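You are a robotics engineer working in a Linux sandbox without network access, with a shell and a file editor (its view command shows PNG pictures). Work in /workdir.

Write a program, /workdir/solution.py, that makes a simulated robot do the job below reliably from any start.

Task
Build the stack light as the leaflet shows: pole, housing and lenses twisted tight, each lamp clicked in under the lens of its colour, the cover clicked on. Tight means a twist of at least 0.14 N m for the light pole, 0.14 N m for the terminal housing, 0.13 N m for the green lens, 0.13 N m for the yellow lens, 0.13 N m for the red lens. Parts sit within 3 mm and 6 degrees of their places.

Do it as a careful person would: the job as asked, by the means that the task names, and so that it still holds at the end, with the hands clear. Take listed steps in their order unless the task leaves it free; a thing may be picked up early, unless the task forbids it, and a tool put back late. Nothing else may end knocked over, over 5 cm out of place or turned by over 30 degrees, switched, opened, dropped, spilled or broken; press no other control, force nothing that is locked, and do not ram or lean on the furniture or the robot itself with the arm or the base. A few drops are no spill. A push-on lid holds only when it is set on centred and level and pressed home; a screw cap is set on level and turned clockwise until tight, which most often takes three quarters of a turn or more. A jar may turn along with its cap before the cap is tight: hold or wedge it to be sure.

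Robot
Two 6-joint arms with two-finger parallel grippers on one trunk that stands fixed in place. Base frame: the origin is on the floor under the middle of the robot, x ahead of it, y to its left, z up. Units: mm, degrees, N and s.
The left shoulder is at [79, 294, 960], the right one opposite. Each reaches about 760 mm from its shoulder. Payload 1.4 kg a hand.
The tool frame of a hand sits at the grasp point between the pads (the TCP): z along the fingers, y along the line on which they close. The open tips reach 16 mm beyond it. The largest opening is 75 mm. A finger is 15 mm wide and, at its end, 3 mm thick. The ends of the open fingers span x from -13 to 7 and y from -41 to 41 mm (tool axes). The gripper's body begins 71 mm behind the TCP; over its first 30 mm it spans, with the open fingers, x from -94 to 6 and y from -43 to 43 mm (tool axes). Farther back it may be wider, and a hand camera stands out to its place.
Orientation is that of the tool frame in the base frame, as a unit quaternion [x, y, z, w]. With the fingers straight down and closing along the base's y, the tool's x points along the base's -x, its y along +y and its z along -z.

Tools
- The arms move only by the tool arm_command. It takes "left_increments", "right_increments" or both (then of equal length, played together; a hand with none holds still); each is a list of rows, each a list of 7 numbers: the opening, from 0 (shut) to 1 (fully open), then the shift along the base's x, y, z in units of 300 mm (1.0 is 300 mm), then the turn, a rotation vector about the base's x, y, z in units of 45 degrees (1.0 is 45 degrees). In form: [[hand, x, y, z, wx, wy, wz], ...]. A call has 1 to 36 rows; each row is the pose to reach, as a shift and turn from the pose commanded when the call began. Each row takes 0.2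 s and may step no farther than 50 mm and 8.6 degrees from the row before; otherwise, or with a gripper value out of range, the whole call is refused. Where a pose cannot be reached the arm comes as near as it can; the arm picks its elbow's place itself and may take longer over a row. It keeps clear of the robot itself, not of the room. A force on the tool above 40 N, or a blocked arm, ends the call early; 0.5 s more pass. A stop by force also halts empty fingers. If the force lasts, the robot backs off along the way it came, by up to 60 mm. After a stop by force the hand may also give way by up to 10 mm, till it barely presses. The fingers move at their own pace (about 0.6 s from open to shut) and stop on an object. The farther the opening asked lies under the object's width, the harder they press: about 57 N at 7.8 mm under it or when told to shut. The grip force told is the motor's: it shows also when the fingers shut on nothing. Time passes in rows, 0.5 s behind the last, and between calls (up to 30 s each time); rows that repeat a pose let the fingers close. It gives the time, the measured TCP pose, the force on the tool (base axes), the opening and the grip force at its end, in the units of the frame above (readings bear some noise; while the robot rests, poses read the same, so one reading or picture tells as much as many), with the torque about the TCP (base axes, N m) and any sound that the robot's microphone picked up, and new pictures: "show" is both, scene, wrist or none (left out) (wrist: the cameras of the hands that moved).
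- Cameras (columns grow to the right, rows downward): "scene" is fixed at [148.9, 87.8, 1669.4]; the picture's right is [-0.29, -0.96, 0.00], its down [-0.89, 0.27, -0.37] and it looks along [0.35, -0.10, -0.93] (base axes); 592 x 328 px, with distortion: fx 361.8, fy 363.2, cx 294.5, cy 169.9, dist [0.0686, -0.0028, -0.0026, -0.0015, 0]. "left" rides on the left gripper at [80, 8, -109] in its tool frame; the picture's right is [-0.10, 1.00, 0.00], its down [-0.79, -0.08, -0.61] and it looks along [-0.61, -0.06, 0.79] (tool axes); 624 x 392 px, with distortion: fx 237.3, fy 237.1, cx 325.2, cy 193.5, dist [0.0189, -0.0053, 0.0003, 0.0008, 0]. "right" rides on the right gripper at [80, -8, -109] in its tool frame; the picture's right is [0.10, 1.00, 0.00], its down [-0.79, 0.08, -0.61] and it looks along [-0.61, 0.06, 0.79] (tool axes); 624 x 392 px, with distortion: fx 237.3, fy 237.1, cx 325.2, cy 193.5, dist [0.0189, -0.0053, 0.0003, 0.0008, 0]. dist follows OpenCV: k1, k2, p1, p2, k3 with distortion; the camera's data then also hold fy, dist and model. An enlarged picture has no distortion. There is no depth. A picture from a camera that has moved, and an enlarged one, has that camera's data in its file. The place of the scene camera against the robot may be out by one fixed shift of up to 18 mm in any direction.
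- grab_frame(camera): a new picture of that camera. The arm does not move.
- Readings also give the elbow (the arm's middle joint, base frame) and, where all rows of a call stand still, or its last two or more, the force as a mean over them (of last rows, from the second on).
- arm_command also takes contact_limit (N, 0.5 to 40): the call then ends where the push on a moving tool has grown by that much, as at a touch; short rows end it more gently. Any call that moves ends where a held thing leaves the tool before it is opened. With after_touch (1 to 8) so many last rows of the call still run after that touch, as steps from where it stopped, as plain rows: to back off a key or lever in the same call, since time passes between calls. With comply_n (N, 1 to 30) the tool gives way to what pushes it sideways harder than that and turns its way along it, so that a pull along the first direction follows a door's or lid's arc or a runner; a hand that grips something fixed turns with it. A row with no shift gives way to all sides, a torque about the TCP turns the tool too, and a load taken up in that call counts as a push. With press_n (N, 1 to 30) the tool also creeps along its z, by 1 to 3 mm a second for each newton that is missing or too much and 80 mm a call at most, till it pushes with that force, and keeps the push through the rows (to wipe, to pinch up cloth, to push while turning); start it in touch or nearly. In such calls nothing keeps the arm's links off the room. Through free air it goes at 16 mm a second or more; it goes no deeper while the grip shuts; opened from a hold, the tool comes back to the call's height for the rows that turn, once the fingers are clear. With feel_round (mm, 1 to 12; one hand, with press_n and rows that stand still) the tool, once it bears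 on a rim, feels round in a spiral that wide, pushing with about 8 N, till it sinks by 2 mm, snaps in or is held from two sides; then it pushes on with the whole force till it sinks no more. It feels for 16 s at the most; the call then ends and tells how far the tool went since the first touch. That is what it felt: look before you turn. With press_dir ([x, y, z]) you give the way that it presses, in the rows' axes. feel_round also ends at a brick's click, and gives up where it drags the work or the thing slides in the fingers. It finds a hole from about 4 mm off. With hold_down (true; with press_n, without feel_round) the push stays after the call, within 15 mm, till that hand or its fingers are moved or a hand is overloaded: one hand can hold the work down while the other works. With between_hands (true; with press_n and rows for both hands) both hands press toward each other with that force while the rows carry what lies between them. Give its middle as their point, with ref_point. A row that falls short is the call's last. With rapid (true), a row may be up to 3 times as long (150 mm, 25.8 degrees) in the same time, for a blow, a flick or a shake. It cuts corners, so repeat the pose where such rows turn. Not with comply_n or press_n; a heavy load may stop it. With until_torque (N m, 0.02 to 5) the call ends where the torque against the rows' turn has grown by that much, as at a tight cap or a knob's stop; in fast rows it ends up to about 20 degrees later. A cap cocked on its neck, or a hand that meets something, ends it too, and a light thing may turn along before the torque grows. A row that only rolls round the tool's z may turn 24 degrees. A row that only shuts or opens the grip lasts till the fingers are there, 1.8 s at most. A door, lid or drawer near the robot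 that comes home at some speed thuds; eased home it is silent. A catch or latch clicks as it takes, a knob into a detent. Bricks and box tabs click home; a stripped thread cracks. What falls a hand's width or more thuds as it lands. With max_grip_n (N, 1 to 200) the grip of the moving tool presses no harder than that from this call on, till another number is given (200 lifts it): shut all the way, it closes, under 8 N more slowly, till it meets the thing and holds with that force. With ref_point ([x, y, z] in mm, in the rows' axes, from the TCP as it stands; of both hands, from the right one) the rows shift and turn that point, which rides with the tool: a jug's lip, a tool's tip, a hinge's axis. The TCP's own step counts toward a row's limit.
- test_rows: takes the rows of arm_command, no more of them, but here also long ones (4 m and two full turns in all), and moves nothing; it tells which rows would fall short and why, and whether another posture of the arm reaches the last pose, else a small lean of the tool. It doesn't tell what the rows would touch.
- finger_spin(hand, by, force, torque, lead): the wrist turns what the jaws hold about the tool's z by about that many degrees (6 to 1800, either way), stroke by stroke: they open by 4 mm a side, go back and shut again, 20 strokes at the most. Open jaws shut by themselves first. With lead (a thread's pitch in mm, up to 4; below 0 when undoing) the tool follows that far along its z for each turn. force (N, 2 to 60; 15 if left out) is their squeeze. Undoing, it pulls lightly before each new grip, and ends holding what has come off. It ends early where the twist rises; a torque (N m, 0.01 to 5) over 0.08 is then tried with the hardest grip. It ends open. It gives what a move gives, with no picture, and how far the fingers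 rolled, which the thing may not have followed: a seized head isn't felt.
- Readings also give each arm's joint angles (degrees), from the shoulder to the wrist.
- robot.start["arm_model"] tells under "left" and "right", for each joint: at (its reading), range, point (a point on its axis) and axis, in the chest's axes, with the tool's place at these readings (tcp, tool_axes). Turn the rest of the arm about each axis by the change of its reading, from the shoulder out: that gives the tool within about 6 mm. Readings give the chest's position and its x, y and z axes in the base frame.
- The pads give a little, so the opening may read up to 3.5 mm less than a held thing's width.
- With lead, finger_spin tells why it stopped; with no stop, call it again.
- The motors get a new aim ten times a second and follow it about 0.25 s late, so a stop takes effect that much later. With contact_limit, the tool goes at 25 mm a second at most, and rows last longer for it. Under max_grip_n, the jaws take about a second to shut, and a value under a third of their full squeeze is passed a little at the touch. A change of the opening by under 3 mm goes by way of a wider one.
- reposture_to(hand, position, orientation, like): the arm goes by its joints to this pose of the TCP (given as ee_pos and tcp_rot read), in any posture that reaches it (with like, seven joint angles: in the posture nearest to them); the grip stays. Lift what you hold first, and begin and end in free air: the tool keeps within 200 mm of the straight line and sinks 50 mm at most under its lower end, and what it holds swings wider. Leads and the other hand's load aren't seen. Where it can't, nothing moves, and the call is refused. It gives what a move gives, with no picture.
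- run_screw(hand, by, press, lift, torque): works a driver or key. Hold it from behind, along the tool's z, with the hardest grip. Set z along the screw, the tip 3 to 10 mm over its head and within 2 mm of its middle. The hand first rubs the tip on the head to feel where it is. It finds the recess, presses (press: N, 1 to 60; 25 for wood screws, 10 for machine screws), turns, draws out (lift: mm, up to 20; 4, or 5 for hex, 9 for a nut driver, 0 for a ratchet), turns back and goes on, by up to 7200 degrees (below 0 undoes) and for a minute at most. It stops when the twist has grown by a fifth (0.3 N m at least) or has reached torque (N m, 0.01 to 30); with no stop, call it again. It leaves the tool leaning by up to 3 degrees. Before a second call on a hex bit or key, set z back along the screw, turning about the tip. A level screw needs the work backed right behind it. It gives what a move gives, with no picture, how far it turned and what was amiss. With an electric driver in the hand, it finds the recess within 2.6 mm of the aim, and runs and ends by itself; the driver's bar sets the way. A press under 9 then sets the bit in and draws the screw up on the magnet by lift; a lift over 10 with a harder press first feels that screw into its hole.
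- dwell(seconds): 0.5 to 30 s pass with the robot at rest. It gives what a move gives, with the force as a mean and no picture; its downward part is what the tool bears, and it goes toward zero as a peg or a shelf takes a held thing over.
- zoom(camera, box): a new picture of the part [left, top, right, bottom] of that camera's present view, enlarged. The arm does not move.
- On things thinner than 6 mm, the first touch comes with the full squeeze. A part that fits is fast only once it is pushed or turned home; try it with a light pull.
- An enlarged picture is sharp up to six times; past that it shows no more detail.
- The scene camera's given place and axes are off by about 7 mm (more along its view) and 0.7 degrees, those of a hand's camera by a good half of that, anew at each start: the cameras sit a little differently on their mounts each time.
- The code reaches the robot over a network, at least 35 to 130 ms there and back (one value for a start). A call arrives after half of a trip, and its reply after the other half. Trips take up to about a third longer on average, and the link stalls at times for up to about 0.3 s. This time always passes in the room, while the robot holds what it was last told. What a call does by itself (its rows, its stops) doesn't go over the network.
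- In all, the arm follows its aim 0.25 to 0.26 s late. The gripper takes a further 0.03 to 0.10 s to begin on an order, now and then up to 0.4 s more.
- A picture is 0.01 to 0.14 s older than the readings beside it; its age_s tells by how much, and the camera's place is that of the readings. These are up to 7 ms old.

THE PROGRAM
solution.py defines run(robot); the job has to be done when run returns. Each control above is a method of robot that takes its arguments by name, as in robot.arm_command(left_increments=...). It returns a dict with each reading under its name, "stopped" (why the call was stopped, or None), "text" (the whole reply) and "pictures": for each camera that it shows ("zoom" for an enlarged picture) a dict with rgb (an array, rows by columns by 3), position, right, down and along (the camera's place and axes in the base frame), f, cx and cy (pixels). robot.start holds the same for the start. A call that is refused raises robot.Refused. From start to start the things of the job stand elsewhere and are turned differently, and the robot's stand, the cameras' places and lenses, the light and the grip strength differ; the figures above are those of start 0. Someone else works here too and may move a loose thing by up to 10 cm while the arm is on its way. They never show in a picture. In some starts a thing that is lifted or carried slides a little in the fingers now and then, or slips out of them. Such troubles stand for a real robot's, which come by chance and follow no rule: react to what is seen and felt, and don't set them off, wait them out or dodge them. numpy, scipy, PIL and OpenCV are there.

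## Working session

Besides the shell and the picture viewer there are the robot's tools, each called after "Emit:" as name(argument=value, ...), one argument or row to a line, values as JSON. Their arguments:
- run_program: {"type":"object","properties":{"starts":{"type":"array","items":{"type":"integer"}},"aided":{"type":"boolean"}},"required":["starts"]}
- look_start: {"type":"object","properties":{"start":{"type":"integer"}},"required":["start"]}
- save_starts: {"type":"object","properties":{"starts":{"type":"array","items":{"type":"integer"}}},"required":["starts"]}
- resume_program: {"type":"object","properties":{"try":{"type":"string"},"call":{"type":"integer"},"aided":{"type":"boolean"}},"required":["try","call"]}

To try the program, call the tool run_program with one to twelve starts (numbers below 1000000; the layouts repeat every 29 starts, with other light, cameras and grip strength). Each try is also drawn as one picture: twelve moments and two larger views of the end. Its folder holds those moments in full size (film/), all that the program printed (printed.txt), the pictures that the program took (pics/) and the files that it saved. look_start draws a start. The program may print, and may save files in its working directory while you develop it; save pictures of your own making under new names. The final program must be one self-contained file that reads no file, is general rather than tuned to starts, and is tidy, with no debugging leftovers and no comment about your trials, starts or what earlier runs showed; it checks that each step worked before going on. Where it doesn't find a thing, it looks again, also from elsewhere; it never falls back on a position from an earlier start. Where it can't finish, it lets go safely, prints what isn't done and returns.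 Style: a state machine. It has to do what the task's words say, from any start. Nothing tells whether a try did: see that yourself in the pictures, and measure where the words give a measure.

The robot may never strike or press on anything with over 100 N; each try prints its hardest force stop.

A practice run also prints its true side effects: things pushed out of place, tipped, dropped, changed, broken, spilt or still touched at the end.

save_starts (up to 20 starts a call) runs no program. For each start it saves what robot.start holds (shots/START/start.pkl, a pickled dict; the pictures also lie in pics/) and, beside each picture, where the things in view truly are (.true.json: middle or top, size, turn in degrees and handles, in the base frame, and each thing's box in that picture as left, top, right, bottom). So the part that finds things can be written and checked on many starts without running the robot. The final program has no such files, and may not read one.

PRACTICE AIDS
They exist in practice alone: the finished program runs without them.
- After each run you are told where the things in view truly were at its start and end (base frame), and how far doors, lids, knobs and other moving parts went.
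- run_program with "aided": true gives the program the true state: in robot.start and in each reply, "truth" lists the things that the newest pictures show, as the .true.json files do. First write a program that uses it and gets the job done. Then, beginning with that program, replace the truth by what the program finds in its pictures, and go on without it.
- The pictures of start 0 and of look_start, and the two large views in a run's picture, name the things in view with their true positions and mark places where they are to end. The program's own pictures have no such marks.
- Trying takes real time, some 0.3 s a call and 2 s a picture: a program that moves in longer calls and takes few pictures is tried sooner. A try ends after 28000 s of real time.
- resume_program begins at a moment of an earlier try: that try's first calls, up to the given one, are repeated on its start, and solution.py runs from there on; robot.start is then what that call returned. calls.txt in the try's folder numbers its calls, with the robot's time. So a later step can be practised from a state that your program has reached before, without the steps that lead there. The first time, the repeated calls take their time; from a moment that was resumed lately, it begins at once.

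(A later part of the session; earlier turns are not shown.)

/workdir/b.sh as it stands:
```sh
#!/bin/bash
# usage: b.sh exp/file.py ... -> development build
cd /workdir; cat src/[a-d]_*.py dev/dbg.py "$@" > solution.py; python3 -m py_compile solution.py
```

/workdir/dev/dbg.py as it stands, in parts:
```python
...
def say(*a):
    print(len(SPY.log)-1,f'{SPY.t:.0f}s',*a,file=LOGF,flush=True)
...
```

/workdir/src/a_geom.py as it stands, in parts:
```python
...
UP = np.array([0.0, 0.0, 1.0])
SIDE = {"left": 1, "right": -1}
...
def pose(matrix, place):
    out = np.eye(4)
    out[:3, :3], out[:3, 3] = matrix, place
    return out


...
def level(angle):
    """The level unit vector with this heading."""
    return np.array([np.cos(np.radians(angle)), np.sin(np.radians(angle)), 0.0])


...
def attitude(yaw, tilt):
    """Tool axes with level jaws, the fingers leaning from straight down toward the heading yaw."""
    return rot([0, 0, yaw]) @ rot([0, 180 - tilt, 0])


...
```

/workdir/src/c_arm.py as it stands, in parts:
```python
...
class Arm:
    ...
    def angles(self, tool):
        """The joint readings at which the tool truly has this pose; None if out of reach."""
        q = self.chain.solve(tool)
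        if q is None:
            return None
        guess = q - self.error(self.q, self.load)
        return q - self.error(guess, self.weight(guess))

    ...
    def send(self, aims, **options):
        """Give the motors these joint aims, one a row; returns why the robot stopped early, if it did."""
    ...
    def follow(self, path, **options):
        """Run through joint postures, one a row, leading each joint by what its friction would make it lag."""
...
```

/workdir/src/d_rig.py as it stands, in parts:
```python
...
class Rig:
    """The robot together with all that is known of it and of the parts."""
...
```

View /workdir/dev/v.png

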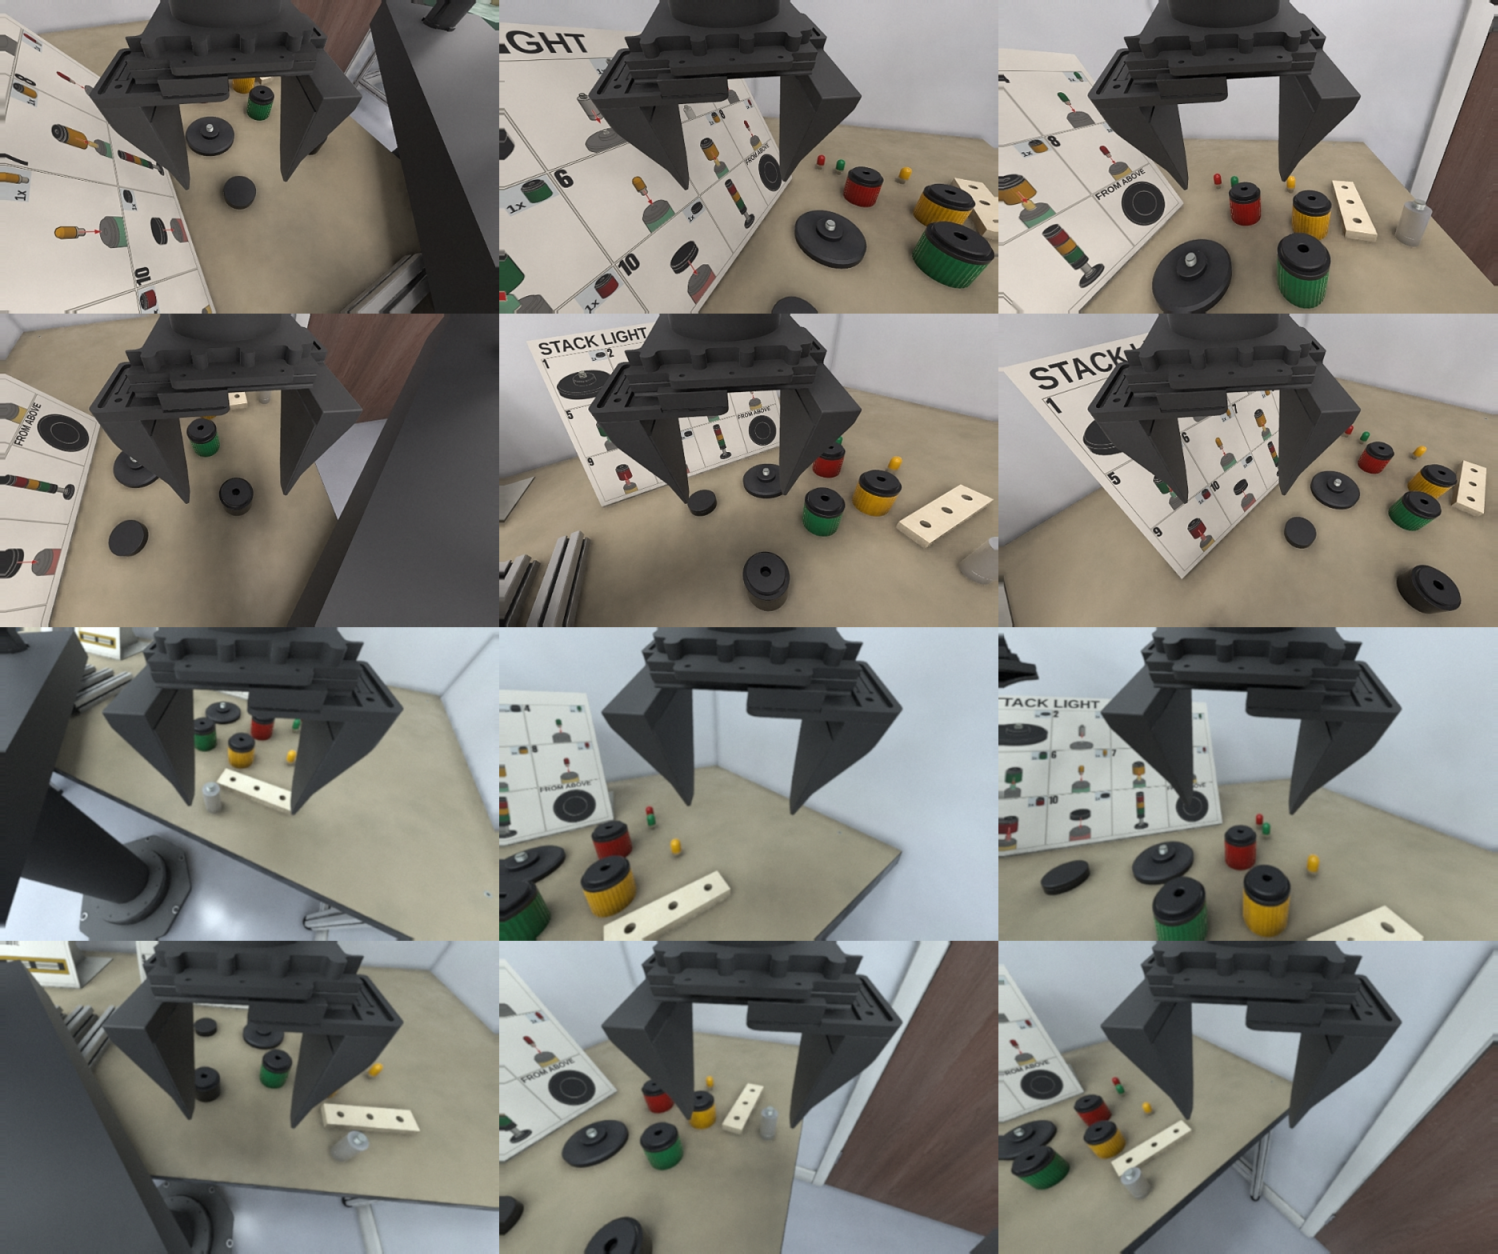

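```bash
cd /workdir; cat > exp/e11.py <<'E'
def jmove(a,G):
    q=a.angles(G);n=3+int(abs(q-a.q).max()/6);a.follow([a.q+(q-a.q)*s for s in (1-np.cos(np.linspace(0,np.pi,n+1)[1:]))/2])
def polar(a,b,r,z,yaw,tilt):
    s=SIDE[a.hand];return pose(attitude(s*(b+yaw),tilt),a.chain.points[0]*[1,1,0]+level(s*b)*r+UP*z)
def main(robot):
    rig=Rig(robot);L,R=rig.arms['left'],rig.arms['right'];L.grip=R.grip=75
    jmove(R,polar(R,0,330,900,0,25));q0=R.q.copy();rng=np.random.default_rng(1)
    S=np.array([0.44,1.4,-1.07,1.2,1.02,0.9])
    def sq(a,b,n,m): return [s*(-1)**k for k,s in enumerate(np.linspace(a,b,n)) for _ in range(m)]
    sched={'8x2':sq(1.45,.6,8,2),'16x1':sq(2.2,.6,16,1),'10x1':sq(2,.7,10,1),'14x2':sq(1.4,.5,14,2),'28x1':sq(2,.6,28,1)}
    res={k:[] for k in sched}
    for i in range(9):
        for k,s in sched.items():
            q=q0+rng.uniform(-.7,.7,6);R.send([q+S*v for v in s]+[q]);res[k].append(R.q-q)
    for k,v in res.items(): say(k,np.mean(v,0),np.std(v,0))
E
./b.sh exp/h.py exp/e11.py
```

```text
(no output)
```

Emit:
run_program(
  starts=[0,1,3],
  aided=true,
)

```text
start 0: the program ran to its end; ended at 215 s after 46 calls; force stops 0; side effects: none; picture: runs/019_start0/film.png
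truly, at the start (base frame, mm): light foot middle [333.0, 150.0, 754.0], turned -127.0 degrees; light pole middle [416.0, 37.0, 769.0], turned 146.0 degrees; terminal housing middle [272.0, 39.0, 760.0], turned 48.0 degrees; green lamp insert middle [599.0, 5.0, 757.0], turned -161.0 degrees; green lens middle [633.0, -168.0, 766.0], turned -116.0 degrees; yellow lamp insert middle [511.0, 44.0, 757.0], turned 166.0 degrees; yellow lens middle [357.0, -22.0, 766.0], turned 17.0 degrees; red lamp insert middle [610.0, 109.0, 757.0], turned -72.0 degrees; red lens middle [522.0, -34.0, 766.0], turned -120.0 degrees; top cover middle [371.0, 268.0, 747.0], turned 165.0 degrees; guard post middle [222.0, 319.0, 755.0], turned -45.0 degrees; lamp holder middle [488.0, -113.0, 747.0], turned -45.0 degrees; stack light leaflet middle [719.0, 280.0, 873.0], turned -44.0 degrees
truly, at the end (base frame, mm): light foot middle [333.0, 150.0, 754.0], turned -127.0 degrees; light pole middle [416.0, 37.0, 769.0], turned 146.0 degrees; terminal housing middle [272.0, 39.0, 760.0], turned 48.0 degrees; green lamp insert middle [599.0, 5.0, 757.0], turned -161.0 degrees; green lens middle [633.0, -168.0, 766.0], turned -116.0 degrees; yellow lamp insert middle [511.0, 44.0, 757.0], turned 166.0 degrees; yellow lens middle [357.0, -22.0, 766.0], turned 17.0 degrees; red lamp insert middle [610.0, 109.0, 757.0], turned -72.0 degrees; red lens middle [522.0, -34.0, 766.0], turned -120.0 degrees; top cover middle [371.0, 268.0, 747.0], turned 165.0 degrees; lamp holder middle [488.0, -113.0, 747.0], turned -45.0 degrees; guard post middle [222.0, 319.0, 755.0], turned -45.0 degrees; stack light leaflet middle [719.0, 280.0, 873.0], turned -44.0 degrees

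start 1: the program ran to its end; ended at 214 s after 46 calls; force stops 0; side effects: none; picture: runs/019_start1/film.png
truly, at the start (base frame, mm): light foot middle [525.0, 235.0, 754.0], turned -31.0 degrees; light pole middle [685.0, 162.0, 769.0], turned -52.0 degrees; terminal housing middle [387.0, 97.0, 760.0], turned 49.0 degrees; green lamp insert middle [533.0, 94.0, 757.0], turned -31.0 degrees; green lens middle [536.0, -185.0, 766.0], turned -18.0 degrees; yellow lamp insert middle [602.0, -62.0, 757.0], turned -36.0 degrees; yellow lens middle [491.0, 52.0, 766.0], turned 74.0 degrees; red lamp insert middle [360.0, 219.0, 757.0], turned 59.0 degrees; red lens middle [564.0, -15.0, 766.0], turned 157.0 degrees; top cover middle [429.0, 347.0, 747.0], turned 117.0 degrees; guard post middle [292.0, 319.0, 755.0], turned -45.0 degrees; guard post middle [240.0, 363.0, 755.0], turned -45.0 degrees; guard post middle [188.0, 407.0, 755.0], turned -45.0 degrees; lamp holder middle [559.0, -113.0, 747.0], turned -45.0 degrees
truly, at the end (base frame, mm): light foot middle [525.0, 235.0, 754.0], turned -31.0 degrees; light pole middle [685.0, 162.0, 769.0], turned -52.0 degrees; terminal housing middle [387.0, 97.0, 760.0], turned 49.0 degrees; green lamp insert middle [533.0, 94.0, 757.0], turned -31.0 degrees; green lens middle [536.0, -185.0, 766.0], turned -18.0 degrees; yellow lamp insert middle [602.0, -62.0, 757.0], turned -36.0 degrees; yellow lens middle [491.0, 52.0, 766.0], turned 74.0 degrees; red lamp insert middle [360.0, 219.0, 757.0], turned 59.0 degrees; red lens middle [564.0, -15.0, 766.0], turned 157.0 degrees; top cover middle [429.0, 347.0, 747.0], turned 117.0 degrees; guard post middle [292.0, 319.0, 755.0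], turned -45.0 degrees; lamp holder middle [559.0, -113.0, 747.0], turned -45.0 degrees; guard post middle [240.0, 363.0, 755.0], turned -45.0 degrees; guard post middle [188.0, 407.0, 755.0], turned -45.0 degrees

start 3: the program ran to its end; ended at 216 s after 46 calls; force stops 0; side effects: none; picture: runs/019_start3/film.png
truly, at the start (base frame, mm): light foot middle [657.0, 21.0, 754.0], turned -61.0 degrees; light pole middle [388.0, 218.0, 769.0], turned -156.0 degrees; terminal housing middle [350.0, 321.0, 760.0], turned 92.0 degrees; green lamp insert middle [527.0, -86.0, 757.0], turned 127.0 degrees; green lens middle [518.0, 173.0, 766.0], turned 164.0 degrees; yellow lamp insert middle [520.0, -38.0, 757.0], turned 113.0 degrees; yellow lens middle [475.0, 39.0, 766.0], turned 145.0 degrees; red lamp insert middle [596.0, -194.0, 757.0], turned -29.0 degrees; red lens middle [386.0, 9.0, 766.0], turned 22.0 degrees; top cover middle [277.0, 164.0, 747.0], turned -99.0 degrees; guard post middle [222.0, 319.0, 755.0], turned -45.0 degrees; guard post middle [169.0, 363.0, 755.0], turned -45.0 degrees; stack light leaflet middle [597.0, 350.0, 873.0], turned -48.0 degrees; guard post middle [117.0, 407.0, 755.0], turned -45.0 degrees; lamp holder middle [488.0, -113.0, 747.0], turned -45.0 degrees
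truly, at the end (base frame, mm): light foot middle [657.0, 21.0, 754.0], turned -61.0 degrees; light pole middle [388.0, 218.0, 769.0], turned -156.0 degrees; terminal housing middle [350.0, 321.0, 760.0], turned 92.0 degrees; green lamp insert middle [527.0, -86.0, 757.0], turned 127.0 degrees; green lens middle [518.0, 173.0, 766.0], turned 164.0 degrees; yellow lamp insert middle [520.0, -38.0, 757.0], turned 113.0 degrees; yellow lens middle [475.0, 39.0, 766.0], turned 145.0 degrees; red lamp insert middle [596.0, -194.0, 757.0], turned -29.0 degrees; red lens middle [386.0, 9.0, 766.0], turned 22.0 degrees; top cover middle [277.0, 164.0, 747.0], turned -99.0 degrees; guard post middle [222.0, 319.0, 755.0], turned -45.0 degrees; lamp holder middle [488.0, -113.0, 747.0], turned -45.0 degrees; guard post middle [169.0, 363.0, 755.0], turned -45.0 degrees; stack light leaflet middle [597.0, 350.0, 873.0], turned -48.0 degrees; guard post middle [117.0, 407.0, 755.0], turned -45.0 degrees
```

```bash
cd /workdir; cat runs/019*/log.txt | cut -c1-200
```

```text
46 215s 8x2 [0.01 0.19 0.25 0.04 0.   0.06] [0.12 0.2  0.18 0.14 0.05 0.08]
46 215s 16x1 [0.02 0.38 0.07 0.18 0.02 0.07] [0.07 0.12 0.21 0.33 0.19 0.18]
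46 215s 10x1 [-0.04  0.29  0.17  0.22  0.14  0.1 ] [0.13 0.15 0.26 0.3  0.17 0.24]
46 215s 14x2 [0.07 0.3  0.17 0.07 0.05 0.11] [0.07 0.09 0.18 0.09 0.05 0.1 ]
46 215s 28x1 [-0.04  0.29  0.15  0.01 -0.01  0.16] [0.1  0.13 0.21 0.17 0.21 0.13]
46 215s real 166.71067905426025 cpu 0.85345129
46 214s 8x2 [ 0.04  0.16  0.21 -0.03  0.2  -0.01] [0.12 0.1  0.2  0.1  0.12 0.13]
46 214s 16x1 [0.08 0.32 0.03 0.15 0.12 0.05] [0.09 0.19 0.19 0.36 0.33 0.09]
46 214s 10x1 [0.15 0.37 0.09 0.23 0.26 0.19] [0.12 0.16 0.28 0.26 0.29 0.15]
46 214s 14x2 [ 0.02  0.25  0.13  0.04  0.1  -0.01] [0.06 0.11 0.16 0.18 0.16 0.1 ]
46 214s 28x1 [-0.    0.29  0.08 -0.05 -0.02  0.07] [0.09 0.1  0.13 0.11 0.29 0.11]
46 214s real 155.80319333076477 cpu 0.82882772
46 216s 8x2 [-0.03  0.26  0.09  0.07  0.   -0.07] [0.1  0.1  0.09 0.05 0.09 0.06]
46 216s 16x1 [ 0.05  0.35  0.08  0.16  0.08 -0.05] [0.15 0.15 0.15 0.22 0.12 0.15]
46 216s 10x1 [-0.14  0.3   0.07  0.22  0.19  0.09] [0.17 0.12 0.26 0.31 0.12 0.2 ]
46 216s 14x2 [-0.    0.2   0.08  0.12  0.03 -0.07] [0.06 0.12 0.12 0.07 0.07 0.09]
46 216s 28x1 [-0.13  0.32  0.09  0.02  0.01  0.03] [0.13 0.21 0.13 0.19 0.15 0.17]
46 216s real 158.96063327789307 cpu 0.81916559
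```

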